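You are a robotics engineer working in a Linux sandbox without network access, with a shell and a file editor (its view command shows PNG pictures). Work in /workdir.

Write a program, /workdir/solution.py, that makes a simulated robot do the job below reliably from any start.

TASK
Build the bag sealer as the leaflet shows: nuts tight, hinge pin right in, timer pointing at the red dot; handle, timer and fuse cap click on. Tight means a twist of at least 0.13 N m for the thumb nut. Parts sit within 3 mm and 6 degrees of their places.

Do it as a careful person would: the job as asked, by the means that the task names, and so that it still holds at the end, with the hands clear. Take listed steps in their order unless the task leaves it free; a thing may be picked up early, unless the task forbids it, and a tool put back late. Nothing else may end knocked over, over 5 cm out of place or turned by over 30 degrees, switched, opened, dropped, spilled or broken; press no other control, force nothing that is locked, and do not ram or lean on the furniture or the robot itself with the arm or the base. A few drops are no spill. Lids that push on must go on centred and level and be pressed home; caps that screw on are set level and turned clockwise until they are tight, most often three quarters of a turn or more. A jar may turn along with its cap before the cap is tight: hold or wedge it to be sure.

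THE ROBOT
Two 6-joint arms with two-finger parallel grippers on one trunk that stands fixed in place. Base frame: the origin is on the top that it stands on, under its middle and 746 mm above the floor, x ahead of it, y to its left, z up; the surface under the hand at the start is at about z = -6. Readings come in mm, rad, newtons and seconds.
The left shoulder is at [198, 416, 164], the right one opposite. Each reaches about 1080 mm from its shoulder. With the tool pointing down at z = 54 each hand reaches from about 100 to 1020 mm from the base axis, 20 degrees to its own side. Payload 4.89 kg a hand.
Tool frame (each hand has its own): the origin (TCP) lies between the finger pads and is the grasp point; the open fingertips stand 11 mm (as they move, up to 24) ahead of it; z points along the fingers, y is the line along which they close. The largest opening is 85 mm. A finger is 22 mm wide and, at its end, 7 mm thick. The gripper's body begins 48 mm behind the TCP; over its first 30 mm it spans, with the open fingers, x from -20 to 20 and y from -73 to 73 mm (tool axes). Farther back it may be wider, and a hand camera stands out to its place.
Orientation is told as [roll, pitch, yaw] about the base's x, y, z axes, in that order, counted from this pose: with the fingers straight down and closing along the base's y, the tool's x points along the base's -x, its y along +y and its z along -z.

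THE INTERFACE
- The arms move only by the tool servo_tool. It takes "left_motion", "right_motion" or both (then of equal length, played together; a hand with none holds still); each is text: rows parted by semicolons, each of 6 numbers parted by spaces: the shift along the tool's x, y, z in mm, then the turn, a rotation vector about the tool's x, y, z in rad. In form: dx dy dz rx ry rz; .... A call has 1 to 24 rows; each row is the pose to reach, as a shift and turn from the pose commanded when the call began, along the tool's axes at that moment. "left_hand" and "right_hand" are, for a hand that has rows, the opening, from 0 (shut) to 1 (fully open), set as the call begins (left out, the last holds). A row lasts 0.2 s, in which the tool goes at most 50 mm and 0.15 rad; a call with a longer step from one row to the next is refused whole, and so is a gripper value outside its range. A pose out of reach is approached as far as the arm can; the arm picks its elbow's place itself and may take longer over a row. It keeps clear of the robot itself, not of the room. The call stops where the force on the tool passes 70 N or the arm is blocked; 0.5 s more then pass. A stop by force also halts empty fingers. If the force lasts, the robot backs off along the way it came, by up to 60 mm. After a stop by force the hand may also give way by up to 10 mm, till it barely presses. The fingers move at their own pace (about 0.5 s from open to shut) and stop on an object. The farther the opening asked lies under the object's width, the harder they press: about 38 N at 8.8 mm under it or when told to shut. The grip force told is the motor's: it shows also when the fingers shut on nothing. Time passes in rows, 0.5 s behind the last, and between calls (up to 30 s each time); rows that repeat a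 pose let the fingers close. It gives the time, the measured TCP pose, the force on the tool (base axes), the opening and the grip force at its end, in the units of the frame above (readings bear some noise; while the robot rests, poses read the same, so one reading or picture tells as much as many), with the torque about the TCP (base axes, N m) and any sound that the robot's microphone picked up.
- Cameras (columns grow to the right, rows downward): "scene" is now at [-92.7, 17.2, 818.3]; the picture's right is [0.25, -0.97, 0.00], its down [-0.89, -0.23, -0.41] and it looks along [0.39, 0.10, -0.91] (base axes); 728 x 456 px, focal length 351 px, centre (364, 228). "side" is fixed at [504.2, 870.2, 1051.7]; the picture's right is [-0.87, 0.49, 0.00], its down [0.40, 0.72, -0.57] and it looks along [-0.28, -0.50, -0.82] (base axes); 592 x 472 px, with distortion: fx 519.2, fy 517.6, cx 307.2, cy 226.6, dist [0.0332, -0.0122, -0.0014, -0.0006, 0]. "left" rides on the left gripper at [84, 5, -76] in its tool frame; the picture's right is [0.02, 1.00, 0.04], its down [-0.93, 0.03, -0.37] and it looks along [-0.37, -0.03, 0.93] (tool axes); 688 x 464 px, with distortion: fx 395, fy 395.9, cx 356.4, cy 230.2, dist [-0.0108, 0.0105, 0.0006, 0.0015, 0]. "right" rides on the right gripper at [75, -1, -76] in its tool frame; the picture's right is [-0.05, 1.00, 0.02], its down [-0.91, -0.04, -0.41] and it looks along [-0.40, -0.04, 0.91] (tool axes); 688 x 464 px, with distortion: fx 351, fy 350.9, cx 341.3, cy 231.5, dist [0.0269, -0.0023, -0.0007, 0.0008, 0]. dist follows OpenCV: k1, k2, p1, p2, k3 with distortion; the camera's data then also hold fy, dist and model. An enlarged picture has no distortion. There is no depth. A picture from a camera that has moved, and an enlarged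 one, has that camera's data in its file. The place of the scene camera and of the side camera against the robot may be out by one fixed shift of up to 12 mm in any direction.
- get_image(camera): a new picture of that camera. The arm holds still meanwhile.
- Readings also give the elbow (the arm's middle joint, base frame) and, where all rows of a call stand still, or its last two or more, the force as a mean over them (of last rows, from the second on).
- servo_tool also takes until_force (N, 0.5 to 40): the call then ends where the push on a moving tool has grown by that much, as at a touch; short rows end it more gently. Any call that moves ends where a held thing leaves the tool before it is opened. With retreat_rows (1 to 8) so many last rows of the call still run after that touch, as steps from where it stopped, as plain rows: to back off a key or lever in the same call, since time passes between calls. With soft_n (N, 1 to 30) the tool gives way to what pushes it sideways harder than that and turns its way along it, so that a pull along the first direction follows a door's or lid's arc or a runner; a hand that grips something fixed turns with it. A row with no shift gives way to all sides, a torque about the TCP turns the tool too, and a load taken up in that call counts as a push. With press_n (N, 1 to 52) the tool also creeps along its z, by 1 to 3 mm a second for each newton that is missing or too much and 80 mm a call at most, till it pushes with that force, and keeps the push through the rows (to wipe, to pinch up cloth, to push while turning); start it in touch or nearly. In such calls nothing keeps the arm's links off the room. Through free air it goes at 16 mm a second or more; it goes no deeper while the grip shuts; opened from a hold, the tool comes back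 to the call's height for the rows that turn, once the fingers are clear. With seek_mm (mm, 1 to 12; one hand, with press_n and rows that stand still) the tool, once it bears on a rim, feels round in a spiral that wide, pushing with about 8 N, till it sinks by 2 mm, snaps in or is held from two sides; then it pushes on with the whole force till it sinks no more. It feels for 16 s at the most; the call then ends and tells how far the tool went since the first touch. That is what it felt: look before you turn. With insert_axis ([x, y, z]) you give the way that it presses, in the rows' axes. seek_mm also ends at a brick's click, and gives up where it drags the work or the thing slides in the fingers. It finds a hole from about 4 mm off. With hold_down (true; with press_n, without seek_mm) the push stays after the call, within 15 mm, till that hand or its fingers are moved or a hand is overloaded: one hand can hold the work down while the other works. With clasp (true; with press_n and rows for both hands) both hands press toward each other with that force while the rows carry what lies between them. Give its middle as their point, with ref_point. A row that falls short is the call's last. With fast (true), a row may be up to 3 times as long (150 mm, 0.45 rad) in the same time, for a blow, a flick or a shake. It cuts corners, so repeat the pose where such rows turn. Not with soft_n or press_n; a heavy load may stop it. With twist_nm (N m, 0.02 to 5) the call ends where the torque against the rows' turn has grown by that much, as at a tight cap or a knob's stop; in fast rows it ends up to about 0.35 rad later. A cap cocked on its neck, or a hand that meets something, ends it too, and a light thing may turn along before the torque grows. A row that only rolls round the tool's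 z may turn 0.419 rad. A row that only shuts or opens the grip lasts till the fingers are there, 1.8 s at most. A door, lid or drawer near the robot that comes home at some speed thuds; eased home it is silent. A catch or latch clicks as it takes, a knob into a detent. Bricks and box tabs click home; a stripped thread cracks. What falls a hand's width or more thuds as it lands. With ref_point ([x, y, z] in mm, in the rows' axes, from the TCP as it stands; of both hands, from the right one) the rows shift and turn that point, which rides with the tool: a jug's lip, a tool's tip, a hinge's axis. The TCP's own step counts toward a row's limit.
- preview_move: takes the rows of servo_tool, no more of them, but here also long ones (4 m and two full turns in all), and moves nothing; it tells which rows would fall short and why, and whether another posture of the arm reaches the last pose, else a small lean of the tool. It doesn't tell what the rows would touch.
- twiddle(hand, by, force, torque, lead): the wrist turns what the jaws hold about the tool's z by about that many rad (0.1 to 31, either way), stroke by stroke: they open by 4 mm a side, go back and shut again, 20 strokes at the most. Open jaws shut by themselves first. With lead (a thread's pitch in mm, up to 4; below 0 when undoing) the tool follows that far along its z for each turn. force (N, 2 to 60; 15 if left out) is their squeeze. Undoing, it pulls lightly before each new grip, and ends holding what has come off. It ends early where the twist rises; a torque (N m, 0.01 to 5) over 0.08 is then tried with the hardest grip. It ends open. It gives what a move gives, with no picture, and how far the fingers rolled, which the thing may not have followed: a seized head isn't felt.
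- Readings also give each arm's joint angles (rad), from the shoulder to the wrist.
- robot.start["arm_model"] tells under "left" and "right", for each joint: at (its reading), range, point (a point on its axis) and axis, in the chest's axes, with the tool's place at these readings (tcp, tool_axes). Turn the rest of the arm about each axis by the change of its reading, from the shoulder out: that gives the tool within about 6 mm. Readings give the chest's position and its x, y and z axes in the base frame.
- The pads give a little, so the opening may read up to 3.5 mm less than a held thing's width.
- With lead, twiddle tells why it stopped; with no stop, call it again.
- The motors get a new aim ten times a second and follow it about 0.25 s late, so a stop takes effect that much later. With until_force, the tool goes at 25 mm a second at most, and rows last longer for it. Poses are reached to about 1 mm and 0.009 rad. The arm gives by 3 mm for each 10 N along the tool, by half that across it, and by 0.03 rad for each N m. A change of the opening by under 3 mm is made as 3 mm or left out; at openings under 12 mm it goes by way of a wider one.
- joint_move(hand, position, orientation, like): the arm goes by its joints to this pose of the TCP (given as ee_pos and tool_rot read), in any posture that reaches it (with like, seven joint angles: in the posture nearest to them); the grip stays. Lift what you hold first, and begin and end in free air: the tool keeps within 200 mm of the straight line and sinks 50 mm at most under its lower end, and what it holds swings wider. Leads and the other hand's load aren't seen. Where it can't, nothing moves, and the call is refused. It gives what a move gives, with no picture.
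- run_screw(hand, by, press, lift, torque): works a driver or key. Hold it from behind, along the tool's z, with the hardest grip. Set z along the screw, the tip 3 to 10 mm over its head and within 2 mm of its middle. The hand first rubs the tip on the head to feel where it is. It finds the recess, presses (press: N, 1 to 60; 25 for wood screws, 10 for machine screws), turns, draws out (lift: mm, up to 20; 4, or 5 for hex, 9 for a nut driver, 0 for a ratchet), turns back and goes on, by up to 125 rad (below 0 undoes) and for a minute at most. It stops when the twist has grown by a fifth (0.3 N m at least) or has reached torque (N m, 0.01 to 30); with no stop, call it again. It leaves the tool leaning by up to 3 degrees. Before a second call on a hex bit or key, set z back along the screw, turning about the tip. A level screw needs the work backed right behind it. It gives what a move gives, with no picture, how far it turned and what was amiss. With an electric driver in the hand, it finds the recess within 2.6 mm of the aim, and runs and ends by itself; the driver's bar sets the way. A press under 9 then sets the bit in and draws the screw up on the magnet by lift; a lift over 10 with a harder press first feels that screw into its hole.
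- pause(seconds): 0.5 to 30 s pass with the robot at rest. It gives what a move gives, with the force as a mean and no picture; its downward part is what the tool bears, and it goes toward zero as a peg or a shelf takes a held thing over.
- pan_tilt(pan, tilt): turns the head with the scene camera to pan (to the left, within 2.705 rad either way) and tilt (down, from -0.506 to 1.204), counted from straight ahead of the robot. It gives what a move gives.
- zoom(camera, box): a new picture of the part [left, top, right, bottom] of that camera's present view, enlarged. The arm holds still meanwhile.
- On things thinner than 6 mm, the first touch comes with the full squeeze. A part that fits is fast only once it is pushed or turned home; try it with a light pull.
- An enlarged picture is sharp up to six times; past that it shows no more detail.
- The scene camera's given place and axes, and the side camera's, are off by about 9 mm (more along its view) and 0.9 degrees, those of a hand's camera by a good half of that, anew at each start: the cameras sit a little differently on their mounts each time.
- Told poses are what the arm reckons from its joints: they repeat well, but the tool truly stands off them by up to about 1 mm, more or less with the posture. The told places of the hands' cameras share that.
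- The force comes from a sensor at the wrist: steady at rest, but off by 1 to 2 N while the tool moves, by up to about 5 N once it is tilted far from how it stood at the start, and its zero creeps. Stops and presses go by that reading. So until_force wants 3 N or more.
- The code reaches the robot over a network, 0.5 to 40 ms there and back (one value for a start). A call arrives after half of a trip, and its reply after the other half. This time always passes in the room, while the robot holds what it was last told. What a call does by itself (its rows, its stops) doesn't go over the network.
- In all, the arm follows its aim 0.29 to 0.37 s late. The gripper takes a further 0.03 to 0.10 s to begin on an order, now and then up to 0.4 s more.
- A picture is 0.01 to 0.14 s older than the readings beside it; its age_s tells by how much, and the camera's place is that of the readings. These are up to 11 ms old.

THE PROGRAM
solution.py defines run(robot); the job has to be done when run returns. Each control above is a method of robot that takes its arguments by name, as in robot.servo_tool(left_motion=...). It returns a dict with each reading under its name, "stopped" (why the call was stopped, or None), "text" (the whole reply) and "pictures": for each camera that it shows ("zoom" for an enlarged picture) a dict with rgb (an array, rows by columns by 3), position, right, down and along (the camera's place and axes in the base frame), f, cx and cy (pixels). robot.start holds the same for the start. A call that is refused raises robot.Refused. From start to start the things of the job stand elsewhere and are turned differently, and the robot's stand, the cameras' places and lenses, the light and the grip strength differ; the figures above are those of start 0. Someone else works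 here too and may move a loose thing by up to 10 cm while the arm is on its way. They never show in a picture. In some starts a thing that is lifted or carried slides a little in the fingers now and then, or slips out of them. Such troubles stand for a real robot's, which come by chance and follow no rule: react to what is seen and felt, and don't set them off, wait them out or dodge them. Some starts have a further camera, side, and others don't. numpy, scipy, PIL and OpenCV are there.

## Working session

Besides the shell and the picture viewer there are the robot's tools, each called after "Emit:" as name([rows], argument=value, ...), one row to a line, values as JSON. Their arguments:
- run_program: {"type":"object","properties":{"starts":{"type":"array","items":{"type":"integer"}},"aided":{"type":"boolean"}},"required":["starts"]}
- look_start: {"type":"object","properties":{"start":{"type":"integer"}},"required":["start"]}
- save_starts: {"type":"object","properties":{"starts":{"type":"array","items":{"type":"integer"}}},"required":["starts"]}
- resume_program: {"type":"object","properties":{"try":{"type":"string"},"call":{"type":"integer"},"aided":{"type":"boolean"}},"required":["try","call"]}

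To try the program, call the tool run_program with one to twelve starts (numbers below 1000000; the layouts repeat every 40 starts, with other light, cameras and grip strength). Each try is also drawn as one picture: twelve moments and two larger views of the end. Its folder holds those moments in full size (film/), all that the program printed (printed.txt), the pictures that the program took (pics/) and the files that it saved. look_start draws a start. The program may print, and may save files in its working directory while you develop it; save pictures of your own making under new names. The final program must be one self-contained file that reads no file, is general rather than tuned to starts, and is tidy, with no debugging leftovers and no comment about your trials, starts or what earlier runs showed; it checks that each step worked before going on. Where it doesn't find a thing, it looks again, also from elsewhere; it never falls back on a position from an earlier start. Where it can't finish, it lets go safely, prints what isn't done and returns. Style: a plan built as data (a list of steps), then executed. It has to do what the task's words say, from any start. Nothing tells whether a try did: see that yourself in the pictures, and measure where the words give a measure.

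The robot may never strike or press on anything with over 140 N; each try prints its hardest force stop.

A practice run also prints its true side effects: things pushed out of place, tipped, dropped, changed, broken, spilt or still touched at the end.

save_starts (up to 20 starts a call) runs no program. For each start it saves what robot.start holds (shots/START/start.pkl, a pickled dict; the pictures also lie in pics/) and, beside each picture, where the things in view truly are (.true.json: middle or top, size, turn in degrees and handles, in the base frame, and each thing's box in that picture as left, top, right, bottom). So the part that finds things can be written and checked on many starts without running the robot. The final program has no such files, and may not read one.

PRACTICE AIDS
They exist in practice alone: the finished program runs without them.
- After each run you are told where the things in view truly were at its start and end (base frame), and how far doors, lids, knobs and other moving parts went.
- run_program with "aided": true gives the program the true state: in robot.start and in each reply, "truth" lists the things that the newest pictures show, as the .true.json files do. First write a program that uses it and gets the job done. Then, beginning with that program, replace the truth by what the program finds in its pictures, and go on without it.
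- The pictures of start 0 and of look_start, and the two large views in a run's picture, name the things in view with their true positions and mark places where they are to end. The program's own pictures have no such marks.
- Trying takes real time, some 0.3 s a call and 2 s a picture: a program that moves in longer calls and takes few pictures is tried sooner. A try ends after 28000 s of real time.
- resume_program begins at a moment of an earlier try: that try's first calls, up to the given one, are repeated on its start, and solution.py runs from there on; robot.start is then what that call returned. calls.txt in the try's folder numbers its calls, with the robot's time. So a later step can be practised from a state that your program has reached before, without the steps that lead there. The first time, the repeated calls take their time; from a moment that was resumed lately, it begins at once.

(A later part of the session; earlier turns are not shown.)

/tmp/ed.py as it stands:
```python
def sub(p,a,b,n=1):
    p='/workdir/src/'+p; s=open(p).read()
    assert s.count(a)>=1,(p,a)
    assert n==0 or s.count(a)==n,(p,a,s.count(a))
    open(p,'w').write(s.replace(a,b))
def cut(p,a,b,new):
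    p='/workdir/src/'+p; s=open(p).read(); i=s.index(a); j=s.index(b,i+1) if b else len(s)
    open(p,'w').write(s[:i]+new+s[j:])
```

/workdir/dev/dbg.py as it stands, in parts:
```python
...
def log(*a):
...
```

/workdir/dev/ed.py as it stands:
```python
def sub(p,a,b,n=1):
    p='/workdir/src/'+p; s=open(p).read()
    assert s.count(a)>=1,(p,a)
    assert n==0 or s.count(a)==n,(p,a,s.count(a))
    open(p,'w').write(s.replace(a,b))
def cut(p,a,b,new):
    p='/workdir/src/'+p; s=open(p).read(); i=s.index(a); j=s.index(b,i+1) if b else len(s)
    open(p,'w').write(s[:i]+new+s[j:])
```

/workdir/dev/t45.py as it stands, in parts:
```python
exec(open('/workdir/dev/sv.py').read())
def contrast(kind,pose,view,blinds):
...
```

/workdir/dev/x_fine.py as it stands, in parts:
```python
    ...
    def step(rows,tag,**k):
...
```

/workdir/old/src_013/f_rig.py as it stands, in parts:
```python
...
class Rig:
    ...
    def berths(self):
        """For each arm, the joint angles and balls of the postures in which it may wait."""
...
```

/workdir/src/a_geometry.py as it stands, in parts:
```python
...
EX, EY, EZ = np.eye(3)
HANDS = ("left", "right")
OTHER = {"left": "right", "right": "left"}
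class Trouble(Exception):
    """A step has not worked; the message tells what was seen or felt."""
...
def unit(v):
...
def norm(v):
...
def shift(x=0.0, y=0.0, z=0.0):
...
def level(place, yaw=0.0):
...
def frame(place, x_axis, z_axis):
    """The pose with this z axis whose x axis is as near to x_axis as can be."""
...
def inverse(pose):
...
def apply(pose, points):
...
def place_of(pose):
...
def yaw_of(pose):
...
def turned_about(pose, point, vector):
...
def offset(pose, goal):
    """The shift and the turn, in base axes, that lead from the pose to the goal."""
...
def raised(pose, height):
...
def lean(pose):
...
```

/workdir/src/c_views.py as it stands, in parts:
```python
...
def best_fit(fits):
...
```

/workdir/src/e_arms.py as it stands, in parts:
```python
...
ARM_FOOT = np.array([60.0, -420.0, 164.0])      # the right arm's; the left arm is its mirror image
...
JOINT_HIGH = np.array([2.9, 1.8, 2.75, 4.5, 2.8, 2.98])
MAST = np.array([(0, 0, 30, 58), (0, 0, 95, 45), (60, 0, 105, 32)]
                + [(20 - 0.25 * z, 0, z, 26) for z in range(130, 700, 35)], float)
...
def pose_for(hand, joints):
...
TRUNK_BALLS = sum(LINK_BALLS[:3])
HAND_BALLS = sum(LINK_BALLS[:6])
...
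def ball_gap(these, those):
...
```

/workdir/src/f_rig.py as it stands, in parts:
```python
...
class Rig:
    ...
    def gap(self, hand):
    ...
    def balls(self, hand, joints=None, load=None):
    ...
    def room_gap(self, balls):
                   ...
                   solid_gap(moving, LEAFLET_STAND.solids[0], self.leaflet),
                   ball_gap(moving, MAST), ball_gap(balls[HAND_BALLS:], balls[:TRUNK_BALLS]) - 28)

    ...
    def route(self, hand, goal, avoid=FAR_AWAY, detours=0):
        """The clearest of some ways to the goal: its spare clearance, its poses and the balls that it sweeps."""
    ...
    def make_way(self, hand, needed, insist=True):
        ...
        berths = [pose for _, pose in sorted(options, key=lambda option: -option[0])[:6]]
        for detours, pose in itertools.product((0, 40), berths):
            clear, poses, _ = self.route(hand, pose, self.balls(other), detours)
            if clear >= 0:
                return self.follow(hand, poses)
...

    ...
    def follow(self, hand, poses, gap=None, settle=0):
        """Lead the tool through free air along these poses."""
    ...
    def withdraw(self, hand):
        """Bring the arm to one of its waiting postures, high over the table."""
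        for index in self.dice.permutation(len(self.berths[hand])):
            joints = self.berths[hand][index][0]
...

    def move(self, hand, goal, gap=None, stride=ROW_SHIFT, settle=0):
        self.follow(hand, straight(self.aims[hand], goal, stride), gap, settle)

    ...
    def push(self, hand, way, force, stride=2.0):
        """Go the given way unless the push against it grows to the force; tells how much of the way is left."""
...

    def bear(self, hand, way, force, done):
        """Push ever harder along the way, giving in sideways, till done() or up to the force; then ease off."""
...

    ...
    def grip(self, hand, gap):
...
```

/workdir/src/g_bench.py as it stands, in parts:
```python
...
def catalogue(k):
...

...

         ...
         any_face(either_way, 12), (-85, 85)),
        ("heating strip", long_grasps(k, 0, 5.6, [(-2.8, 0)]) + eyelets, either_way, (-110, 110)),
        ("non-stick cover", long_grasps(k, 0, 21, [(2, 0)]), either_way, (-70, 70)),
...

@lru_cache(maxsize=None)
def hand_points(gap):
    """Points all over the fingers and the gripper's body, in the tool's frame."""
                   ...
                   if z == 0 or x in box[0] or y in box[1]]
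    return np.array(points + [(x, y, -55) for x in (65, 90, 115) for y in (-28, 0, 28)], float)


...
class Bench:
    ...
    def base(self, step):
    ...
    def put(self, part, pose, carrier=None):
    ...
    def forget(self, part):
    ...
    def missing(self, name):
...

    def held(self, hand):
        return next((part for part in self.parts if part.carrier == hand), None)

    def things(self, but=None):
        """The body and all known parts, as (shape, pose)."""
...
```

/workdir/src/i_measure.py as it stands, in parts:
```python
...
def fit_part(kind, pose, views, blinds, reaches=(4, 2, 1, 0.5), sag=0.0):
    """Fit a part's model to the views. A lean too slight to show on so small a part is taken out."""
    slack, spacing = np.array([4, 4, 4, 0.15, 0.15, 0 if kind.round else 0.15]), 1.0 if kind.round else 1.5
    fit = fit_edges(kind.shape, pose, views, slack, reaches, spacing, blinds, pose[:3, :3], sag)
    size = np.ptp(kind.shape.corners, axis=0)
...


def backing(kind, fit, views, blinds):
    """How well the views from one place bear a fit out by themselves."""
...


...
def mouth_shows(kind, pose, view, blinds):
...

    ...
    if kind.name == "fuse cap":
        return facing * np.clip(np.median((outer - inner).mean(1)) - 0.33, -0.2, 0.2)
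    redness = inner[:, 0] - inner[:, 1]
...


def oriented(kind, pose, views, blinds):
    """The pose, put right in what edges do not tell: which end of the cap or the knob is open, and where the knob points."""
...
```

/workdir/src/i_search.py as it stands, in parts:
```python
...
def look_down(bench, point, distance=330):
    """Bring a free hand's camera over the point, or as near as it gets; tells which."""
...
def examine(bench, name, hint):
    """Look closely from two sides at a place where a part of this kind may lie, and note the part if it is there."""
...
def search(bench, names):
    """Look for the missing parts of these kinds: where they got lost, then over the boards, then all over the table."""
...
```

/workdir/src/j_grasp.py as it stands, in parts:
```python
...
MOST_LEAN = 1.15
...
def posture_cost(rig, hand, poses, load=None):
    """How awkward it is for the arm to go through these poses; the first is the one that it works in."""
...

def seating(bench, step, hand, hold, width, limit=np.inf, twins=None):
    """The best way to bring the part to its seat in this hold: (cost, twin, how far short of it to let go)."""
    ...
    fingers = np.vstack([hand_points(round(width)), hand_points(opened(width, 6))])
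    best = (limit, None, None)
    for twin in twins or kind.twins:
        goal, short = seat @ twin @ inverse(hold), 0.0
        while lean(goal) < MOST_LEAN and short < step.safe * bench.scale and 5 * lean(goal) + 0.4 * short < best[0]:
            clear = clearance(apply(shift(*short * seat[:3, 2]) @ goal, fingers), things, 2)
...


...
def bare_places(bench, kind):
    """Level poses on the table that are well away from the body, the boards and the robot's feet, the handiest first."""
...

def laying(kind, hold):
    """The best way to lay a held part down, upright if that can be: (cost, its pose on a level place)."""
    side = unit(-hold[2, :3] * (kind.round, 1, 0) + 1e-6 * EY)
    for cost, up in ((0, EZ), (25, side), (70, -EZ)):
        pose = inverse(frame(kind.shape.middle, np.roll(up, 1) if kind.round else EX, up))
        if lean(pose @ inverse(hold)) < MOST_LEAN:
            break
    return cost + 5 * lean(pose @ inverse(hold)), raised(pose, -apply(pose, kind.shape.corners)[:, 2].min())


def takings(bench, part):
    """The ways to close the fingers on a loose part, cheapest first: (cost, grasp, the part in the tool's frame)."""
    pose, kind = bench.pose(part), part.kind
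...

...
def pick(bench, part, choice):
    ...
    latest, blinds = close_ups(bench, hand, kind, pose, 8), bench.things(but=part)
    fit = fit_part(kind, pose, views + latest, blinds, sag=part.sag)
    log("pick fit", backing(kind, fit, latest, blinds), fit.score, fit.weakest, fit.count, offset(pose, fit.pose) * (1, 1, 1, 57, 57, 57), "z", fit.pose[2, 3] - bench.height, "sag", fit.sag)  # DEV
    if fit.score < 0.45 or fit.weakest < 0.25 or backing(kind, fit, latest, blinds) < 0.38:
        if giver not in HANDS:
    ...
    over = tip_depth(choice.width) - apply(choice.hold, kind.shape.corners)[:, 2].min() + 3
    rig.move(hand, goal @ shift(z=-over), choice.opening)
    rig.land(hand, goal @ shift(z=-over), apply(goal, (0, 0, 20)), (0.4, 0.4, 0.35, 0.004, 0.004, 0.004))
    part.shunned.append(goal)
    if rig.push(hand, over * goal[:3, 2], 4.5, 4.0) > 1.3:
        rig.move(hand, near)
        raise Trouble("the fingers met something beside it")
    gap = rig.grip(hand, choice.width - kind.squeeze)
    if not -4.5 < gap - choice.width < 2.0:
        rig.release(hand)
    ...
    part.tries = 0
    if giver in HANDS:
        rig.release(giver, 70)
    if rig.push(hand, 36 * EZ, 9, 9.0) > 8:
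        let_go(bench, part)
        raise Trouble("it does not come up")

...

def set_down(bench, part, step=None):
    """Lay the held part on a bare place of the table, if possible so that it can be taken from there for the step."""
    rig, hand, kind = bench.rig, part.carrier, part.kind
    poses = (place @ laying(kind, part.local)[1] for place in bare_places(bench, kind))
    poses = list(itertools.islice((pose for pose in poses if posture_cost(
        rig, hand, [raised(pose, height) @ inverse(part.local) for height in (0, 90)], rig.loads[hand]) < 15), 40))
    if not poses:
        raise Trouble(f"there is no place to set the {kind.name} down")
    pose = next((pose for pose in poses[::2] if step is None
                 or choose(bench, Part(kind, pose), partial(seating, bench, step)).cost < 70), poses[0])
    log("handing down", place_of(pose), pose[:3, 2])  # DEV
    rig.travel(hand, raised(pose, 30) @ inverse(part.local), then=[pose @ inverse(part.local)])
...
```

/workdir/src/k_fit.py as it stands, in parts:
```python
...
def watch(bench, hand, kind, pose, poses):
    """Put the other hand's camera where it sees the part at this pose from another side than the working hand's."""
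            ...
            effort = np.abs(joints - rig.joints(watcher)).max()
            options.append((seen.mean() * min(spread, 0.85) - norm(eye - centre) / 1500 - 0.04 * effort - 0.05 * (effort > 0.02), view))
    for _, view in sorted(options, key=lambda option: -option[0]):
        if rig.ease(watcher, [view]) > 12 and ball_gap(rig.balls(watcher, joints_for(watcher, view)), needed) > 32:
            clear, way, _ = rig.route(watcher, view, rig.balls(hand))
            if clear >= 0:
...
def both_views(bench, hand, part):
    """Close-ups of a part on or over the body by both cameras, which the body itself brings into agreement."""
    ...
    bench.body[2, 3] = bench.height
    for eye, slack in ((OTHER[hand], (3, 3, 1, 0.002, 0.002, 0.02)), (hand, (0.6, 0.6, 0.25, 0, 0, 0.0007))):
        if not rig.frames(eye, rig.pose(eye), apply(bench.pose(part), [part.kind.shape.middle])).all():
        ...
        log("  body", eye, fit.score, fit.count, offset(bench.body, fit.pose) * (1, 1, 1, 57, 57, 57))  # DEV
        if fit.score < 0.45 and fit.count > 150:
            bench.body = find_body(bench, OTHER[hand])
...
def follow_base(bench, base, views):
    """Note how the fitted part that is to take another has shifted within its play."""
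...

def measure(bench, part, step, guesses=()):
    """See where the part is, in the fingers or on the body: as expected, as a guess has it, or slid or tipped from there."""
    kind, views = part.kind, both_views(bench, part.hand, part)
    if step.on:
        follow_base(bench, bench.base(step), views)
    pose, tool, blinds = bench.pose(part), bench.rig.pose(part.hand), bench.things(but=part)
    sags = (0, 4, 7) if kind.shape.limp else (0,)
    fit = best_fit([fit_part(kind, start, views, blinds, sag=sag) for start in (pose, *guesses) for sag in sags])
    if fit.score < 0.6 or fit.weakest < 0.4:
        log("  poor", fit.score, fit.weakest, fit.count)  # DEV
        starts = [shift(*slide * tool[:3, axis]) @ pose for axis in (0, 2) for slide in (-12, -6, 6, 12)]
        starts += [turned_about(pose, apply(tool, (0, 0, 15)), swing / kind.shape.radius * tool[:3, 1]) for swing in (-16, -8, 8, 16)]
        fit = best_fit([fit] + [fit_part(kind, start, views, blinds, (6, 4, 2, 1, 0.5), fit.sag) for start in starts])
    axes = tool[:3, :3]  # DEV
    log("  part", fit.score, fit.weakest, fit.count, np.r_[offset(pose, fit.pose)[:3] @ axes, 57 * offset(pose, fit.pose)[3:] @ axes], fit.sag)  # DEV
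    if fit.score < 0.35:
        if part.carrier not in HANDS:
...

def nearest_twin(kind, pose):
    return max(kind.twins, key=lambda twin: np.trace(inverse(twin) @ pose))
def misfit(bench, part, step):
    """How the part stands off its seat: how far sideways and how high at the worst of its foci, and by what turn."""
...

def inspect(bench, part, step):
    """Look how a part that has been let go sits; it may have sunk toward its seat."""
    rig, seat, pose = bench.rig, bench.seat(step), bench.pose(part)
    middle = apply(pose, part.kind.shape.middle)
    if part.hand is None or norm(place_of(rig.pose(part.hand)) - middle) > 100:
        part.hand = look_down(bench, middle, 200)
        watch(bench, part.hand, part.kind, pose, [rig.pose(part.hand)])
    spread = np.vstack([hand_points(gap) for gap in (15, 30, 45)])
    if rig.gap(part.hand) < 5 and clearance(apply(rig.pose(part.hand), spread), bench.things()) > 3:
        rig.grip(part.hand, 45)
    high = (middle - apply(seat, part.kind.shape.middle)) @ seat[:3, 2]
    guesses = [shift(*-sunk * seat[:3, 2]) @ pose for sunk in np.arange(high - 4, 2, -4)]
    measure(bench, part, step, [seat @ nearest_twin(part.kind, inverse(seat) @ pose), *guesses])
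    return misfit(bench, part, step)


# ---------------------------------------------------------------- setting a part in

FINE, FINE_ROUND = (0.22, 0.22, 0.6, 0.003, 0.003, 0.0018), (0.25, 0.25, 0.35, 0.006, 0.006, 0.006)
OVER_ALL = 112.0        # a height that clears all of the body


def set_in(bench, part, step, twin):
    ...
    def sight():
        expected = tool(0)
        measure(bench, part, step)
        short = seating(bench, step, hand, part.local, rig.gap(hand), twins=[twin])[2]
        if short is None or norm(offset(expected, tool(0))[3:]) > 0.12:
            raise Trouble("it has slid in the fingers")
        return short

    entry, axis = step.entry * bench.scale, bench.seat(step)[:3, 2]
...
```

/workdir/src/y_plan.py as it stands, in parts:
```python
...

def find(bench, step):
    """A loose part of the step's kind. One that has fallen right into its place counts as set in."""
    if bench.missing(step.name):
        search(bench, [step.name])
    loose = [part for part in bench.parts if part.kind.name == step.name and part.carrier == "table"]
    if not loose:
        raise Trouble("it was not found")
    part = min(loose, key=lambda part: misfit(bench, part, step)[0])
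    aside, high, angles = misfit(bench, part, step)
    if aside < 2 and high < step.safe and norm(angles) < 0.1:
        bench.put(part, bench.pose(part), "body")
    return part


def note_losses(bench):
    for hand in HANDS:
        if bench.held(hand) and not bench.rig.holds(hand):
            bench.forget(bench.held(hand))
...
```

View /tmp/m.png

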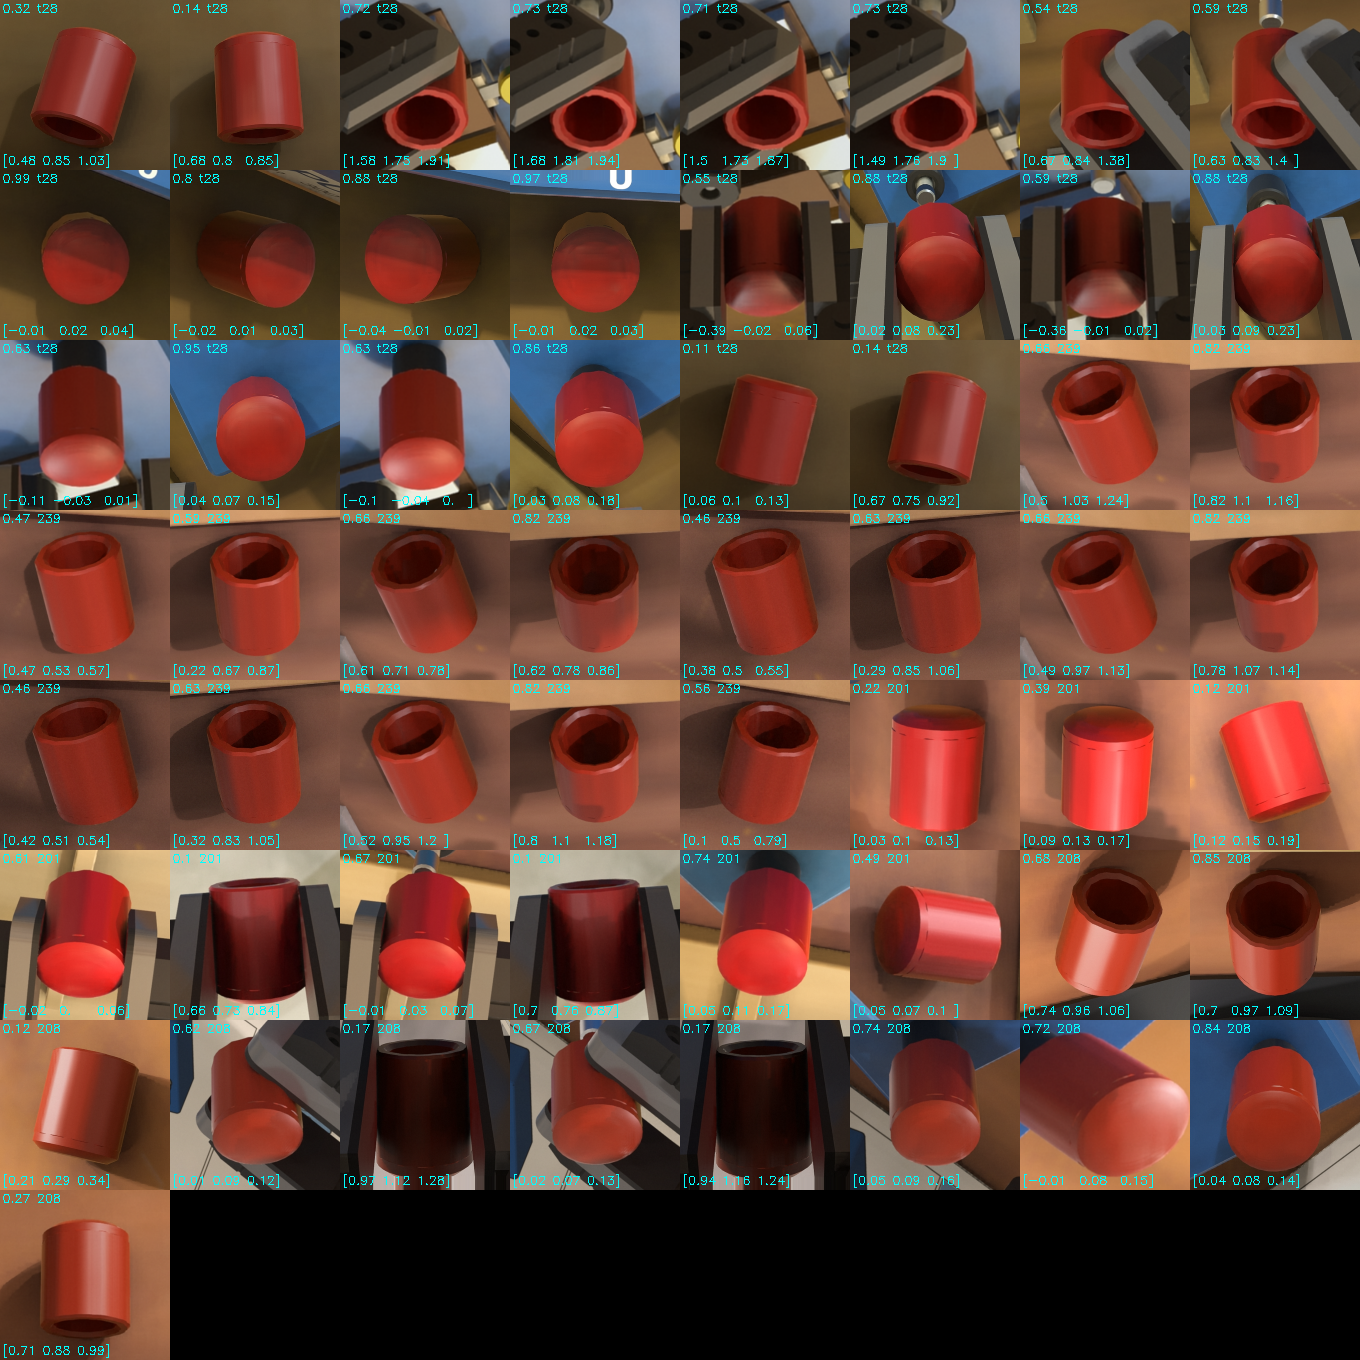

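```bash
cd /workdir && cp -r src old/src_015 && python3 - <<'E'
import sys; sys.path.insert(0,'/workdir/dev')
from ed import *
# 1 strip
sub('g_bench.py','[(-2.8, 0)]','[(-2.5, 0)]')
sub('j_grasp.py','''def seating(bench, step, hand, hold, width, limit=np.inf, twins=None):''','''def seating(bench, step, hand, hold, width, limit=np.inf, twins=None):''')
sub('j_grasp.py','''    best = (limit, None, None)
    for twin in twins or kind.twins:''','''    best, most = (limit, None, None), step.safe * bench.scale + 2.5 * (bench.held(hand) is not None)
    for twin in twins or kind.twins:''')
sub('j_grasp.py','short < step.safe * bench.scale and','short < most and')
sub('k_fit.py','''            raise Trouble("it has slid in the fingers")
        return short
''','''            raise Trouble("it has slid in the fingers")
        return min(short, step.safe * bench.scale)
''')
# 4 cap
sub('i_measure.py','np.clip(np.median((outer - inner).mean(1)) - 0.33, -0.2, 0.2)','np.clip(np.quantile((outer - inner).mean(1), 0.75) - 0.33, -0.2, 0.2)')
# 2 roll slack
sub('i_measure.py','''    slack, spacing = np.array([4, 4, 4, 0.15, 0.15, 0 if kind.round else 0.15]), 1.0 if kind.round else 1.5
''','''    slack, spacing = (np.array([4, 4, 4, 0.15, 0.15, 0]), 1.0) if kind.round else (np.array([4, 4, 4, 0.04, 0.15, 0.15]), 1.5)
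''')
# 5 multi-start shared by measure and handover
sub('i_measure.py','''def backing(''','''def fit_held(kind, poses, tool, views, blinds):
    """Fit a part that is or was in the fingers: at one of these poses, or slid or swung from the first."""
    fit = best_fit([fit_part(kind, pose, views, blinds, sag=sag) for pose in poses for sag in (0, 4, 7)[:1 + 2 * kind.shape.limp]])
    if fit.score < 0.6 or fit.weakest < 0.4:
        log("  poor", fit.score, fit.weakest, fit.count)  # DEV
        starts = [shift(*slide * tool[:3, axis]) @ poses[0] for axis in (0, 2) for slide in (-12, -6, 6, 12)]
        starts += [turned_about(poses[0], apply(tool, (0, 0, 15)), swing / kind.shape.radius * tool[:3, 1])
                   for swing in (-24, -16, -8, 8, 16, 24)]
        fit = best_fit([fit] + [fit_part(kind, start, views, blinds, (6, 4, 2, 1, 0.5), fit.sag) for start in starts])
    return fit


def backing(''')
sub('j_grasp.py','''    fit = fit_part(kind, pose, views + latest, blinds, sag=part.sag)
''','''    if giver in HANDS:
        fit = fit_held(kind, [pose], rig.pose(giver), views + latest, blinds)
    else:
        fit = fit_part(kind, pose, views + latest, blinds, sag=part.sag)
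''')
sub('j_grasp.py','fit.score < 0.45 or fit.weakest < 0.25 or backing','fit.score < 0.45 or backing')
cut('k_fit.py','def measure(','def nearest_twin','''def measure(bench, part, step, guesses=()):
    """See where the part is, in the fingers or on the body: near where it was or a guess has it. Tells whether it shows."""
    kind, views = part.kind, both_views(bench, part.hand, part)
    if step.on:
        follow_base(bench, bench.base(step), views)
    pose, tool, blinds = bench.pose(part), bench.rig.pose(part.hand), bench.things(but=part)
    fit = fit_held(kind, [pose, *guesses], tool, views, blinds)
    axes = tool[:3, :3]  # DEV
    log("  part", fit.score, fit.weakest, fit.count, np.r_[offset(pose, fit.pose)[:3] @ axes, 57 * offset(pose, fit.pose)[3:] @ axes], fit.sag)  # DEV
    if fit.score > 0.35:
        part.sag = fit.sag
        bench.put(part, oriented(kind, fit.pose, views, blinds))
    return fit.score > 0.35


''')
cut('k_fit.py','def inspect(','# ---------------------------------------------------------------- setting a part in','''def inspect(bench, part, step):
    """Look how a part that has been let go sits, which may have sunk; what seems amiss is looked at anew from elsewhere."""
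    rig, seat, pose = bench.rig, bench.seat(step), bench.pose(part)
    middle = apply(pose, part.kind.shape.middle)
    over = (middle - apply(seat, part.kind.shape.middle)) @ seat[:3, 2]
    guesses = [seat @ nearest_twin(part.kind, inverse(seat) @ pose)]
    guesses += [shift(*-sunk * seat[:3, 2]) @ pose for sunk in np.arange(over - 4, 2, -4)]
    if part.hand and rig.gap(part.hand) > 5 and norm(place_of(rig.pose(part.hand)) - middle) < 100 and (
            measure(bench, part, step, guesses)):
        aside, high, angles = misfit(bench, part, step)
        if aside < 2 and high < step.bears + 2.5 and norm(angles) < 0.06:
            return aside, high, angles
    part.hand = look_down(bench, middle, 200 if part.kind.round else 260)
    watch(bench, part.hand, part.kind, pose, [rig.pose(part.hand)])
    if not measure(bench, part, step, [pose, *guesses]):
        bench.forget(part)
        raise Trouble("it does not show where it should be")
    return misfit(bench, part, step)


''')
sub('k_fit.py','''        measure(bench, part, step)
        short =''','''        if not measure(bench, part, step):
            raise Trouble("it does not show in the fingers")
        short =''')
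# 6
sub('k_fit.py','(3, 3, 1, 0.002, 0.002, 0.02)','(3, 3, 1, 0.002, 0.002, 0.008)')
sub('k_fit.py','fit.score < 0.45 and fit.count > 150','fit.score < (0.45 if fit.count > 500 else 0.33) and fit.count > 100')
# 7 camera against the table
cut('j_grasp.py','def laying(','def takings','''def laying(kind, hold):
    """The best way to lay a held part down, upright if that can be: (cost, its pose on a level place)."""
    side = unit(-hold[2, :3] * (kind.round, 1, 0) + 1e-6 * EY)
    for cost, up in ((0, EZ), (25, side), (70, -EZ)):
        pose = inverse(frame(kind.shape.middle, np.roll(up, 1) if kind.round else EX, up))
        pose = raised(pose, -apply(pose, kind.shape.corners)[:, 2].min())
        if lean(pose @ inverse(hold)) < MOST_LEAN and apply(pose @ inverse(hold), CAMERA_FRONT)[:, 2].min() > -6:
            break
    return cost + 5 * lean(pose @ inverse(hold)), pose


''')
sub('g_bench.py','''@lru_cache(maxsize=None)
def hand_points''','''CAMERA_FRONT = [(x, y, -55) for x in (65, 90, 115) for y in (-28, 0, 28)]


@lru_cache(maxsize=None)
def hand_points''')
sub('g_bench.py','points + [(x, y, -55) for x in (65, 90, 115) for y in (-28, 0, 28)], float','points + CAMERA_FRONT, float')
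# 8 near the other arm's foot
sub('j_grasp.py','''    rig.move(hand, goal @ shift(z=-over), choice.opening)
''','''    part.shunned.append(goal)
    rig.move(hand, goal @ shift(z=-over), choice.opening)
''')
sub('j_grasp.py','''    part.shunned.append(goal)
    if rig.push(hand, over''','''    if rig.push(hand, over''')
sub('j_grasp.py','''    if rig.push(hand, 36 * EZ, 9, 9.0) > 8:
''','''    if not rig.lift(hand):
''')
sub('f_rig.py','''    def bear(self''','''    def lift(self, hand):
        """Lift what is held unless it resists; beside the other arm's foot, where the arm may balk, go on slantwise."""
        away = (place_of(self.pose(hand)) - self.balls(OTHER[hand])[0, :3]) * (1, 1, 0)
        ways = [EZ, EZ + unit(away)] if norm(away) < 150 else [EZ]
        return min(self.push(hand, 36 * way, 9, 9.0) for way in ways) < 8

    def bear(self''')
sub('e_arms.py','''MAST = np''','''FEET = np.array([(ARM_FOOT[0], side * ARM_FOOT[1], z, 72) for side in (-1, 1) for z in (75, 130, 180)])
MAST = np''')
sub('f_rig.py','''                   ball_gap(moving, MAST), ball_gap(balls[HAND_BALLS:], balls[:TRUNK_BALLS]) - 28)''','''                   ball_gap(moving, MAST), ball_gap(balls[HAND_BALLS:], balls[:TRUNK_BALLS]) - 28, ball_gap(links, FEET) - 29)''')
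# 9 crossed arms
sub('k_fit.py','''            options.append((seen.mean() * min(spread, 0.85) - norm(eye - centre) / 1500 - 0.04 * effort - 0.05 * (effort > 0.02), view))''',
'''            cost = norm(eye - centre) / 1500 + 0.04 * effort + 0.05 * (effort > 0.02) + 0.4 * max(joints[0] - 0.55, 0)
            options.append((seen.mean() * min(spread, 0.85) - cost, view))''')
sub('k_fit.py','rig.route(watcher, view, rig.balls(hand))','rig.route(watcher, view, needed)')
sub('f_rig.py','''        for detours, pose in itertools.product((0, 40), berths):
            clear, poses, _ = self.route(hand, pose, self.balls(other), detours)
            if clear >= 0:''','''        for (detours, least), pose in itertools.product(((0, 0), (40, -10)), berths):
            clear, poses, _ = self.route(hand, pose, self.balls(other), detours)
            if clear >= least:''')
cut('f_rig.py','''        for index in self.dice.permutation''','    def move(self','''        postures = [joints for joints, _ in self.berths[hand] if -1.2 < joints[0] < 0.1]
        for least, joints in itertools.product((0, -14), self.dice.permutation(postures)):
            clear, poses, _ = self.route(hand, pose_for(hand, joints), self.balls(OTHER[hand]), 15)
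            if clear >= least:
                return self.follow(hand, poses)

''')
E
grep -n "limp" src/b_shapes.py src/d_parts.py; grep -n "def unit" -A3 src/a_geometry.py; grep -h "misfit\|=====" runs/015_start2{14,07}/log.txt | awk '/=====/{n=$3" "$4} /misfit/{print n,$0}' | grep "fuse\|knob\|pin\|handle" | cut -c1-110 | head -44
```

```text
src/b_shapes.py:27:    """The points of a limp part that hangs down by sag at 67 mm to both sides of its middle."""
src/b_shapes.py:36:    def __init__(self, limp=False):
src/b_shapes.py:38:        self.solids, self.corners, self.limp = [], [], limp
src/b_shapes.py:77:        shape = Shape(self.limp)
src/d_parts.py:38:    shape = Shape(limp=True).box((-98, 98), (-33, 33), (0, 0.6)).box((-98, 98), (-10.5, 10.5), (0.6, 7))
30:def unit(v):
31-    v = np.asarray(v, float)
32-    return v / np.maximum(np.linalg.norm(v, axis=-1, keepdims=True), 1e-9)
33-
ceramic fuse   misfit [480.1  -65.87 -48.28] [-0. -0. -0.]
ceramic fuse   misfit [480.1  -65.87 -48.28] [-0. -0. -0.]
ceramic fuse   misfit [-0.35 -0.38  0.85] [ 0. -0. -0.]
fuse cap   misfit [506.76 -96.21 -59.65] [ 0. -0. -0.]
fuse cap   misfit [506.76 -96.21 -59.65] [ 0. -0. -0.]
fuse cap   misfit [0.08 0.35 1.15] [-0. -0. -0.]
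fuse cap   misfit [-0.01  0.06 -0.08] [ 0.  0. -0.]
timer knob   misfit [-388.88  136.52  -48.58] [  -0.     -0.   -145.67]
timer knob   misfit [-388.88  136.52  -48.58] [  -0.     -0.   -145.67]
timer knob   misfit [-0.03  0.04  1.53] [ 0.  -0.  -0.1]
timer knob   misfit [-0.11 -0.02  0.17] [-0.  -0.   0.1]
hinge pin   misfit [ -69.05 -182.43  271.51] [166.07  22.11  -0.  ]
hinge pin   misfit [ -69.05 -182.43  271.51] [166.07  22.11  -0.  ]
hinge pin   misfit [-0.12  0.25  2.54] [ 0.05 -2.83 -0.  ]
hinge pin   misfit [-0.04 -0.16  0.38] [-0.18 -1.17 -0.  ]
arm handle   misfit [ 349.19 -275.09  -86.42] [-0.  0. -0.]
arm handle   misfit [ 349.19 -275.09  -86.42] [-0.  0. -0.]
arm handle   misfit [0.77 0.39 1.48] [-0.  0. -0.]
arm handle   misfit [0.82 0.05 0.34] [ 0.  0. -0.]
ceramic fuse   misfit [-179.88  204.8   -47.32] [ 0. -0.  0.]
ceramic fuse   misfit [-179.88  204.8   -47.32] [ 0. -0.  0.]
ceramic fuse   misfit [0.26 0.28 8.67] [ 0. -0.  0.]
fuse cap   misfit [-236.34  131.89  -58.32] [ 0. -0.  0.]
fuse cap   misfit [-236.34  131.89  -58.32] [ 0. -0.  0.]
fuse cap   misfit [-0.05  0.01  0.2 ] [ 0. -0. -0.]
timer knob   misfit [ 261.33 -298.48  -46.89] [-0.    0.   -3.59]
timer knob   misfit [ 261.33 -298.48  -46.89] [-0.    0.   -3.59]
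timer knob   misfit [ 0.31 -0.1   1.6 ] [-0.    0.   -0.61]
timer knob   misfit [0.02 0.01 0.19] [-0.    0.   -0.63]
hinge pin   misfit [ -66.63  360.12 -263.37] [-14.04  -0.03   0.  ]
hinge pin   misfit [ -66.63  360.12 -263.37] [-14.04  -0.03   0.  ]
hinge pin   misfit [-0.13 -0.37  0.86] [-0.1  -2.18 -0.  ]
hinge pin   misfit [-0.18 -0.23  0.1 ] [ 0.32 -1.66 -0.  ]
arm handle   misfit [-211.53  303.62  -84.06] [ 0. -0.  0.]
arm handle   misfit [-211.53  303.62  -84.06] [ 0. -0.  0.]
arm handle   misfit [ 0.94 -0.15  0.46] [ 0.  0. -0.]
arm handle   misfit [ 1.48  0.35 -1.31] [-0. -0. -0.]
```

```bash
cd /workdir && sed -n 20,70p src/d_parts.py | cut -c1-170; grep -h "slipped\|choice heating" -B0 runs/015_start2{39,17,07}/log.txt | head -20 | cut -c1-150; grep -A12 "choice heating" runs/015_start239/log.txt | grep -v " pic " | head -16 | cut -c1-260
```

```text
        shape.prism((105, 144), [(20 + side * y, z) for y, z in cheek]).ring((125, 20 + side * 16.5, 87), 3.7, EY)
    shape.box((105, 119), (9.5, 30.5), (DECK, 75.8)).box((136.3, 140.3), (9.5, 30.5), (DECK, 90.7))
    shape.lathe(-24, -39, [(3, DECK), (3, 68.2), (2.2, 70.2)]).ring((-44, -39, 58.6), 3.5)
    shape.lathe(31, -44, [(5, DECK), (5, 61.2), (3, 63.3)])
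    return shape.lathe(-127, -44, [(6.9, DECK), (6.9, 75)]).ring((-127, -44, 75), 3.6)


BODY, ROUGH_BODY = body_shape(False), body_shape(True)


def strip_shape():
    shape = Shape().box((-103.5, 103.5), (-2.8, 2.8), (0.3, 0.9))
    for x in (-110, 110):
        shape.lathe(x, 0, [(6.85, 0.3), (6.8, 4.7)]).ring((x, 0, 4.9), 2.55)
    return shape


def cover_shape():
    shape = Shape(limp=True).box((-98, 98), (-33, 33), (0, 0.6)).box((-98, 98), (-10.5, 10.5), (0.6, 7))
    for x, y in itertools.product((-70, 70), (-25, 25)):
        shape.ring((x, y, 0.6), 2.95)
    return shape


def clamp_shape():
    shape = Shape().box((-94.9, 94.9), (-6.9, 6.9), (0, 6))
    for x, z in itertools.product((-70, 70), (0, 6)):
        shape.ring((x, 0, z), 3.1)
    return shape


def arm_shape():
    shape = Shape().box((-140.5, 140.5), (-9.9, 9.9), (10.1, 31.8)).box((-110, 69), (-4.6, 4.6), (0.2, 10.1))
    shape.lathe(-111.5, 0, [(3.4, 31.8), (3.4, 41.8), (2.2, 44)])
    return shape.ring((128.5, -9.9, 21), 3.5, EY).ring((128.5, 9.9, 21), 3.5, EY)


SHAPES = {
    "insulating bar": Shape().box((-100, 100), (-6.8, 6.8), (0.3, 11.7)),
    "heating strip": strip_shape(),
    "non-stick cover": cover_shape(),
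    "clamp strip": clamp_shape(),
    "pressure arm": arm_shape(),
    "thumb nut": Shape().lathe(0, 0, [(8.75, 0.1), (8.75, 11.9)]).ring((0, 0, 11.9), 2.9).ring((0, 0, 0.1), 2.9),
    "ceramic fuse": Shape().lathe(0, 0, [(3.05, 0.2), (3.05, 6.4), (3.05, 25.6), (3.05, 31.8)]),
    "timer knob": Shape().lathe(0, 0, [(12.9, 0.2), (12.85, 16.4)]).ring((0, 0, 0.2), 3.4),
    "fuse cap": Shape().lathe(0, 0, [(10.35, 0.2), (10.35, 22.5)]).ring((0, 0, 0.2), 7.6),
    "hinge pin": Shape().lathe(0, 0, [(1.65, 0), (3, 3.1), (3, 38)]).lathe(0, 0, [(7, 38), (7, 51.6)]),
    "arm handle": Shape().lathe(0, 0, [(10.95, 0.2), (10.95, 12.3)]).ring((0, 0, 0.2), 4.3)
                         .lathe(0, 0, [(10.95, 12.3), (17.95, 16.8), (17.95, 26.8), (13, 31.9)]),
}
choice heating strip 2.603 right 14 (array([ 0. ,  0. , -2.8]), array([ 0.,  0., -1.]))
--
PRINT heating strip: it has slipped out of the fingers
--
choice heating strip 2.601 right 14 (array([ 0. ,  0. , -2.8]), array([ 0.,  0., -1.]))
--
PRINT heating strip: it has slipped out of the fingers
--
choice heating strip 2.594 right 14 (array([ 0. ,  0. , -2.8]), array([ 0.,  0., -1.]))
--
choice heating strip 3.893 left 14 (array([ 0. ,  0. , -2.8]), array([ 0.,  0., -1.]))
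--
PRINT heating strip: it has slipped out of the fingers
--
choice heating strip 3.805 left 14 (array([ 0. ,  0. , -2.8]), array([ 0.,  0., -1.]))
--
choice heating strip 3.719 left 14 (array([ 0. ,  0. , -2.8]), array([ 0.,  0., -1.]))
--
PRINT heating strip: it has slipped out of the fingers
--
choice heating strip 2.603 right 14 (array([ 0. ,  0. , -2.8]), array([ 0.,  0., -1.]))
   #190 t=254.0 servo l n=16 p=[539.0,262.0,277.4] r=[-0.002,0.0,0.091] F=[-0.1,-0.1,-0.6] T=[0.01,-0.02,-0.02] gap=85.3/0.1 
   #191 t=257.1 servo hand=60.0 r n=12 p=[300.4,127.0,120.5] r=[-0.497,0.002,0.325] F=[0.7,-1.5,0.2] T=[0.19,0.08,0.02] gap=60.3/0.0 
   #194 t=258.9 servo r n=5 p=[304.3,68.2,89.8] r=[0.004,0.002,0.325] F=[-0.7,0.4,0.4] T=[-0.08,-0.08,0.03] gap=60.3/0.1 
pick fit 0.656 0.655 0.617 1460 [-0.63 -0.18  0.59  0.05 -0.14  0.01] z 16.336 sag 0.0
   #197 t=260.9 servo hand=14.0 r n=2 p=[303.4,67.7,45.8] r=[0.004,0.002,0.325] F=[0.2,0.1,0.7] T=[-0.02,0.04,0.02] gap=14.5/0.0 
   #198 t=262.0 servo r n=2 p=[303.4,67.7,45.8] r=[0.004,0.002,0.325] F=[0.0,0.2,0.6] T=[-0.04,0.02,0.02] gap=14.5/0.1 
   #199 t=263.3 servo until_force=4.5 r n=3 p=[303.4,67.3,35.6] r=[0.004,0.002,0.325] F=[-0.3,-0.2,0.6] T=[0.03,-0.06,0.04] gap=14.5/0.0 
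   #200 t=264.7 servo hand=0.0 r n=3 p=[303.4,67.3,35.6] r=[0.004,0.002,0.325] F=[-0.4,-0.3,0.9] T=[0.04,-0.08,0.04] gap=4.9/35.7 
--
choice heating strip 2.601 right 14 (array([ 0. ,  0. , -2.8]), array([ 0.,  0., -1.]))
   #219 t=301.8 servo l n=24 p=[414.9,617.6,258.7] r=[0.129,0.073,2.115] F=[0.2,-0.1,-0.7] T=[-0.01,0.01,-0.01] gap=85.3/0.0 
   #220 t=305.7 servo l n=15 p=[83.1,925.2,277.5] r=[-0.002,0.0,3.07] F=[0.1,0.0,-0.8] T=[0.0,0.01,-0.02] gap=85.3/0.0 
   #221 t=310.8 servo hand=60.0 r n=22 p=[300.1,128.1,121.4] r=[-0.496,0.002,0.328] F=[0.4,-0.9,0.5] T=[0.12,0.02,0.02] gap=60.3/0.0 
   #224 t=312.5 servo r n=5 p=[303.9,69.0,90.1] r=[0.002,0.003,0.328] F=[-0.1,0.3,0.9] T=[-0.06,-0.02,0.03] gap=60.3/0.0 
pick fit 0.599 0.67 0.652 1464 [-0.2  -0.24 -0.36  0.08 -0.24  0.02] z 15.881 sag 0.0
```

```bash
cd /workdir && grep -h -B2 "slipped" runs/01[35]_start*/log.txt | grep -v "^--" | cut -c1-330 | sed 's/ r=\[[^]]*\]//; s/ T=\[[^]]*\]//'; grep -c "hand=0.0 . n=3.*gap=[345]\." runs/01[35]_start*/log.txt | awk -F: '{s+=$2} END {print s}'
```

```text
   #679 t=1512.8 servo until_force=4.5 l n=4 p=[376.1,407.5,48.2] F=[0.6,0.7,-0.7] gap=15.1/0.1 
   #680 t=1514.4 servo hand=0.0 l n=3 p=[376.1,407.5,48.2] F=[0.3,0.5,-0.4] gap=5.5/42.1 
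   REFUSED servo_tool it has slipped out of the fingers
PRINT ceramic fuse: it has slipped out of the fingers
   #655 t=1598.9 servo until_force=4.5 l n=4 p=[391.4,444.4,42.5] F=[0.6,0.9,0.5] gap=14.8/0.0 
   #656 t=1600.6 servo hand=0.0 l n=3 p=[391.4,444.4,42.4] F=[0.4,0.7,0.4] gap=6.0/44.2 
   REFUSED servo_tool it has slipped out of the fingers
PRINT ceramic fuse: it has slipped out of the fingers
   #789 t=1801.8 servo l n=2 p=[284.9,-9.9,107.7] F=[0.9,0.6,0.6] gap=18.8/36.2 
PRINT fuse cap: it bears 19 mm short of its seat
   REFUSED servo_tool it has slipped out of the fingers
   REFUSED servo_tool it has slipped out of the fingers
handing down [150.89 224.06  -7.31] [0. 0. 1.]
   REFUSED servo_tool it has slipped out of the fingers
PRINT fuse cap: it has slipped out of the fingers
   #200 t=253.1 servo until_force=9 l n=5 p=[277.3,159.7,72.8] F=[0.6,-0.3,-0.3] gap=4.3/37.6 
   #201 t=258.2 servo l n=23 p=[235.0,-11.3,127.7] F=[0.4,-0.3,0.1] gap=0.0/32.9 stopped in row 23 (left hand): the held thing left the tool; the commanded pose is now the measured one
PRINT heating strip: it has slipped out of the fingers
   #872 t=1779.5 servo r n=24 p=[238.4,0.7,52.1] F=[0.6,-0.7,0.5] gap=29.5/44.9 
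   #873 t=1781.5 servo until_force=4 r n=19 p=[238.4,0.5,40.7] F=[1.0,-0.9,-0.1] gap=18.8/0.0 stopped in row 8 (right hand): the held thing left the tool; the commanded pose is now the measured one
PRINT pressure arm: it has slipped out of the fingers
   #283 t=419.0 servo until_force=9 l n=5 p=[307.7,206.3,73.4] F=[-1.3,-0.5,-0.6] gap=4.6/35.8 
   #284 t=420.9 servo l n=11 p=[311.7,144.2,136.3] F=[-0.8,-0.4,-1.0] gap=0.0/31.4 stopped in row 6 (left hand): the held thing left the tool; the commanded pose is now the measured one
PRINT heating strip: it has slipped out of the fingers
   #201 t=266.9 servo until_force=9 r n=5 p=[303.2,67.5,71.8] F=[0.0,0.0,-0.7] gap=4.9/36.1 
   #202 t=268.3 servo r n=15 p=[294.1,27.9,133.2] F=[0.1,0.3,0.1] gap=0.0/31.3 stopped in row 4 (right hand): the held thing left the tool; the commanded pose is now the measured one
PRINT heating strip: it has slipped out of the fingers
   #232 t=321.0 servo until_force=9 r n=5 p=[303.8,68.9,70.9] F=[-0.2,-0.5,-0.3] gap=4.9/35.9 
   #233 t=322.5 servo r n=15 p=[293.8,23.2,134.6] F=[-0.2,0.7,0.6] gap=0.0/29.2 stopped in row 5 (right hand): the held thing left the tool; the commanded pose is now the measured one
PRINT heating strip: it has slipped out of the fingers
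32
```

```bash
cd /workdir && python3 - <<'E'
import sys; sys.path.insert(0,'/workdir/dev')
from ed import *
sub('j_grasp.py','''    gap = rig.grip(hand, choice.width - kind.squeeze)
''','''    if over < 8:
        rig.push(hand, 2 * goal[:3, 2], 3.5, 1.0)       # so flat a part is taken with the fingertips on its support
    gap = rig.grip(hand, choice.width - kind.squeeze)
''')
sub('y_plan.py','''        search(bench, [step.name])
    loose''','''        search(bench, [step.name])
    if bench.missing(step.name):
        corners = apply(bench.seat(step), bench.kinds[step.name].shape.corners)
        examine(bench, step.name, level((*corners.mean(0)[:2], corners[:, 2].min()), yaw_of(bench.body)))
    loose''')
E
cat dev/t41.py; cd dev; timeout 560 python3 -u t32.py 0 1 011_start17 012_start139 012_start148 2>&1 | tail -30
```

```text
exec(open('/workdir/dev/sv.py').read())
L=[]
def log(*a):
    if a[0]=='  ledge': L.append(f"{a[1]:.0f}/{a[2]:.0f}/{(a[3]>0).sum()}")
C=pickle.load(open(sys.argv[2] if len(sys.argv)>2 else 'ex13.pkl','rb')); run=None
sel=eval(sys.argv[1])
for i,c in enumerate(C):
    if i not in sel: continue
    if c['run']!=run: run=c['run']; m,b,_=survey(run,'none')
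    n=c['name']; kinds=[b.kinds[o] for o in LOOKS if LOOKS[o][0][2] is LOOKS[n][0][2]]
    V=[viewof(m,k) for k in c['pics']]
    k,f=recognise(b,kinds,c['hint'],V); L.clear(); cor=apply(f.pose,k.shape.corners)
    B=[backing(k,f,w,b.things()) for w in (V[:1],V[1:]) if w]
    T=[t for t in V[0].meta['truth'] or [] if t['name']==k.name and norm(apply(f.pose,k.shape.middle)-t['centre'])<10]
    if T:
        p=Part(k,f.pose); b.put(p,f.pose)
        if k.round and cor[:,2].min()<b.height+4.5: ledges_near(b,p,V)
    if not T or min(B)<.7 or L: print(i,k.name[:4],'T' if T else 'F',f"{f.score:.2f}",np.array(B),*L,end='; ',flush=True)
Traceback (most recent call last):
  File "/workdir/dev/t32.py", line 45, in <module>
    t0=time.time(); t1=rig.robot.t; ok=carry_out(bench,st); out.append(f"{'ok' if ok else 'FAIL'}:{time.time()-t0:.0f}/{rig.robot.t-t1:.0f}")
                                       ~~~~~~~~~^^^^^^^^^^
  File "/workdir/src/y_plan.py", line 83, in carry_out
    deliver(bench, part, step)
    ~~~~~~~^^^^^^^^^^^^^^^^^^^
  File "/workdir/src/k_fit.py", line 187, in deliver
    set_down(bench, part, step)
    ~~~~~~~~^^^^^^^^^^^^^^^^^^^
  File "/workdir/src/j_grasp.py", line 227, in set_down
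    let_go(bench, part)
    ~~~~~~^^^^^^^^^^^^^
  File "/workdir/src/j_grasp.py", line 210, in let_go
    bench.rig.release(hand)
    ~~~~~~~~~~~~~~~~~^^^^^^
  File "/workdir/src/f_rig.py", line 332, in release
    self.move(hand, self.aims[hand] @ shift(z=-back), stride=12)
    ~~~~~~~~~^^^^^^^^^^^^^^^^^^^^^^^^^^^^^^^^^^^^^^^^^^^^^^^^^^^
  File "/workdir/src/f_rig.py", line 279, in move
    self.follow(hand, straight(self.aims[hand], goal, stride), gap, settle)
    ~~~~~~~~~~~^^^^^^^^^^^^^^^^^^^^^^^^^^^^^^^^^^^^^^^^^^^^^^^^^^^^^^^^^^^^
  File "/workdir/src/f_rig.py", line 250, in follow
    reply = self.send(hand, rows[:ROWS_PER_CALL], gap)
  File "/workdir/src/f_rig.py", line 235, in send
    reply = self.call("servo_tool", **arguments)
  File "/workdir/src/f_rig.py", line 49, in call
    reply = getattr(self.robot, control)(**arguments)
  File "<string>", line 17, in servo_tool
AssertionError
```

```bash
cd /workdir && python3 - <<'E'
import sys; sys.path.insert(0,'/workdir/dev')
from ed import *
cut('y_plan.py','def find(','def note_losses','''def find(bench, step):
    """A loose part of the step's kind. One that has fallen right into its place counts as set in."""
    if bench.missing(step.name):
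        search(bench, [step.name])
    if not bench.loose(step.name):
        corners = apply(bench.seat(step), bench.kinds[step.name].shape.corners)
        examine(bench, step.name, level((*corners.mean(0)[:2], corners[:, 2].min()), yaw_of(bench.body)))
    if not bench.loose(step.name):
        raise Trouble("it was not found")
    part = min(bench.loose(step.name), key=lambda part: misfit(bench, part, step)[0])
    aside, high, angles = misfit(bench, part, step)
    if aside < 2 and high < step.safe and norm(angles) < 0.1:
        bench.put(part, bench.pose(part), "body")
    return part


''')
sub('g_bench.py','''    def held(self, hand):''','''    def loose(self, name):
        return [part for part in self.parts if part.kind.name == name and part.carrier == "table"]

    def held(self, hand):''')
cut('j_grasp.py','def set_down(','    if not poses','''def set_down(bench, part, step=None):
    """Lay the held part on a bare place of the table, if possible so that it can be taken from there for the step."""
    rig, hand, kind = bench.rig, part.carrier, part.kind

    def handy(pose):
        tool = pose @ inverse(part.local)
        return posture_cost(rig, hand, [tool, raised(tool, 90), tool @ shift(z=-40)], rig.loads[hand]) < 15

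    lying = laying(kind, part.local)[1]
    poses = list(itertools.islice(filter(handy, (place @ lying for place in bare_places(bench, kind))), 40))
''')
E
cd dev; (timeout 560 python3 -u t32.py 0 1 011_start17 011_start7 011_start6 > /tmp/a.txt 2>&1 &  timeout 560 python3 -u t32.py 0 1 012_start139 012_start148 012_start130 012_start132 > /tmp/b.txt 2>&1; wait); tail -n 14 /tmp/a.txt /tmp/b.txt | cut -c1-200
```

```text
==> /tmp/a.txt <==
011_start17 ok:1/35 ok:0/19 ok:1/56 ok:1/30 ok:0/20 ok:10/52 ok:3/36 ok:3/43 ok:2/36 ok:6/30 ok:6/38 ok:1/38 ok:1/37 ok:1/45 ok:6/37
011_start7 ok:0/27 ok:0/31 ok:1/59 ok:0/30 ok:1/27 ok:2/27 ok:2/27 ok:2/51 ok:3/37 ok:8/37 ok:6/40 ok:3/45 ok:1/40 ok:5/54 ok:1/37
011_start6 ok:0/21 ok:0/35 ok:1/49 ok:1/38 ok:1/29 ok:1/27 ok:1/27 ok:1/27 ok:7/52 ok:2/35 ok:2/41 ok:3/56 ok:0/35 ok:2/52 ok:18/94

==> /tmp/b.txt <==
012_start139 ok:0/27 ok:0/20 ok:1/46 ok:0/20 ok:0/22 ok:1/29 ok:3/30 ok:1/29 ok:1/30 ok:1/30 ok:1/49 ok:1/52 ok:0/29 ok:1/44 ok:1/38
fuse cap: the arms are in each other's way
012_start148 ok:0/34 ok:0/23 ok:1/56 ok:0/25 ok:1/27 ok:1/34 ok:1/28 ok:1/31 ok:1/31 ok:2/32 ok:14/95 ok:2/40 ok:0/30 ok:1/48 ok:1/48
012_start130 ok:1/33 ok:0/25 ok:1/51 ok:1/36 ok:1/25 ok:2/32 ok:1/29 ok:6/53 ok:3/44 ok:15/42 ok:2/42 ok:1/42 ok:1/52 ok:2/47 ok:7/49
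012_start132 ok:0/21 ok:0/34 ok:1/47 ok:0/27 ok:0/26 ok:2/27 ok:1/27 ok:3/42 ok:9/55 ok:4/32 ok:4/43 ok:1/38 ok:2/63 ok:1/43 ok:1/39
```

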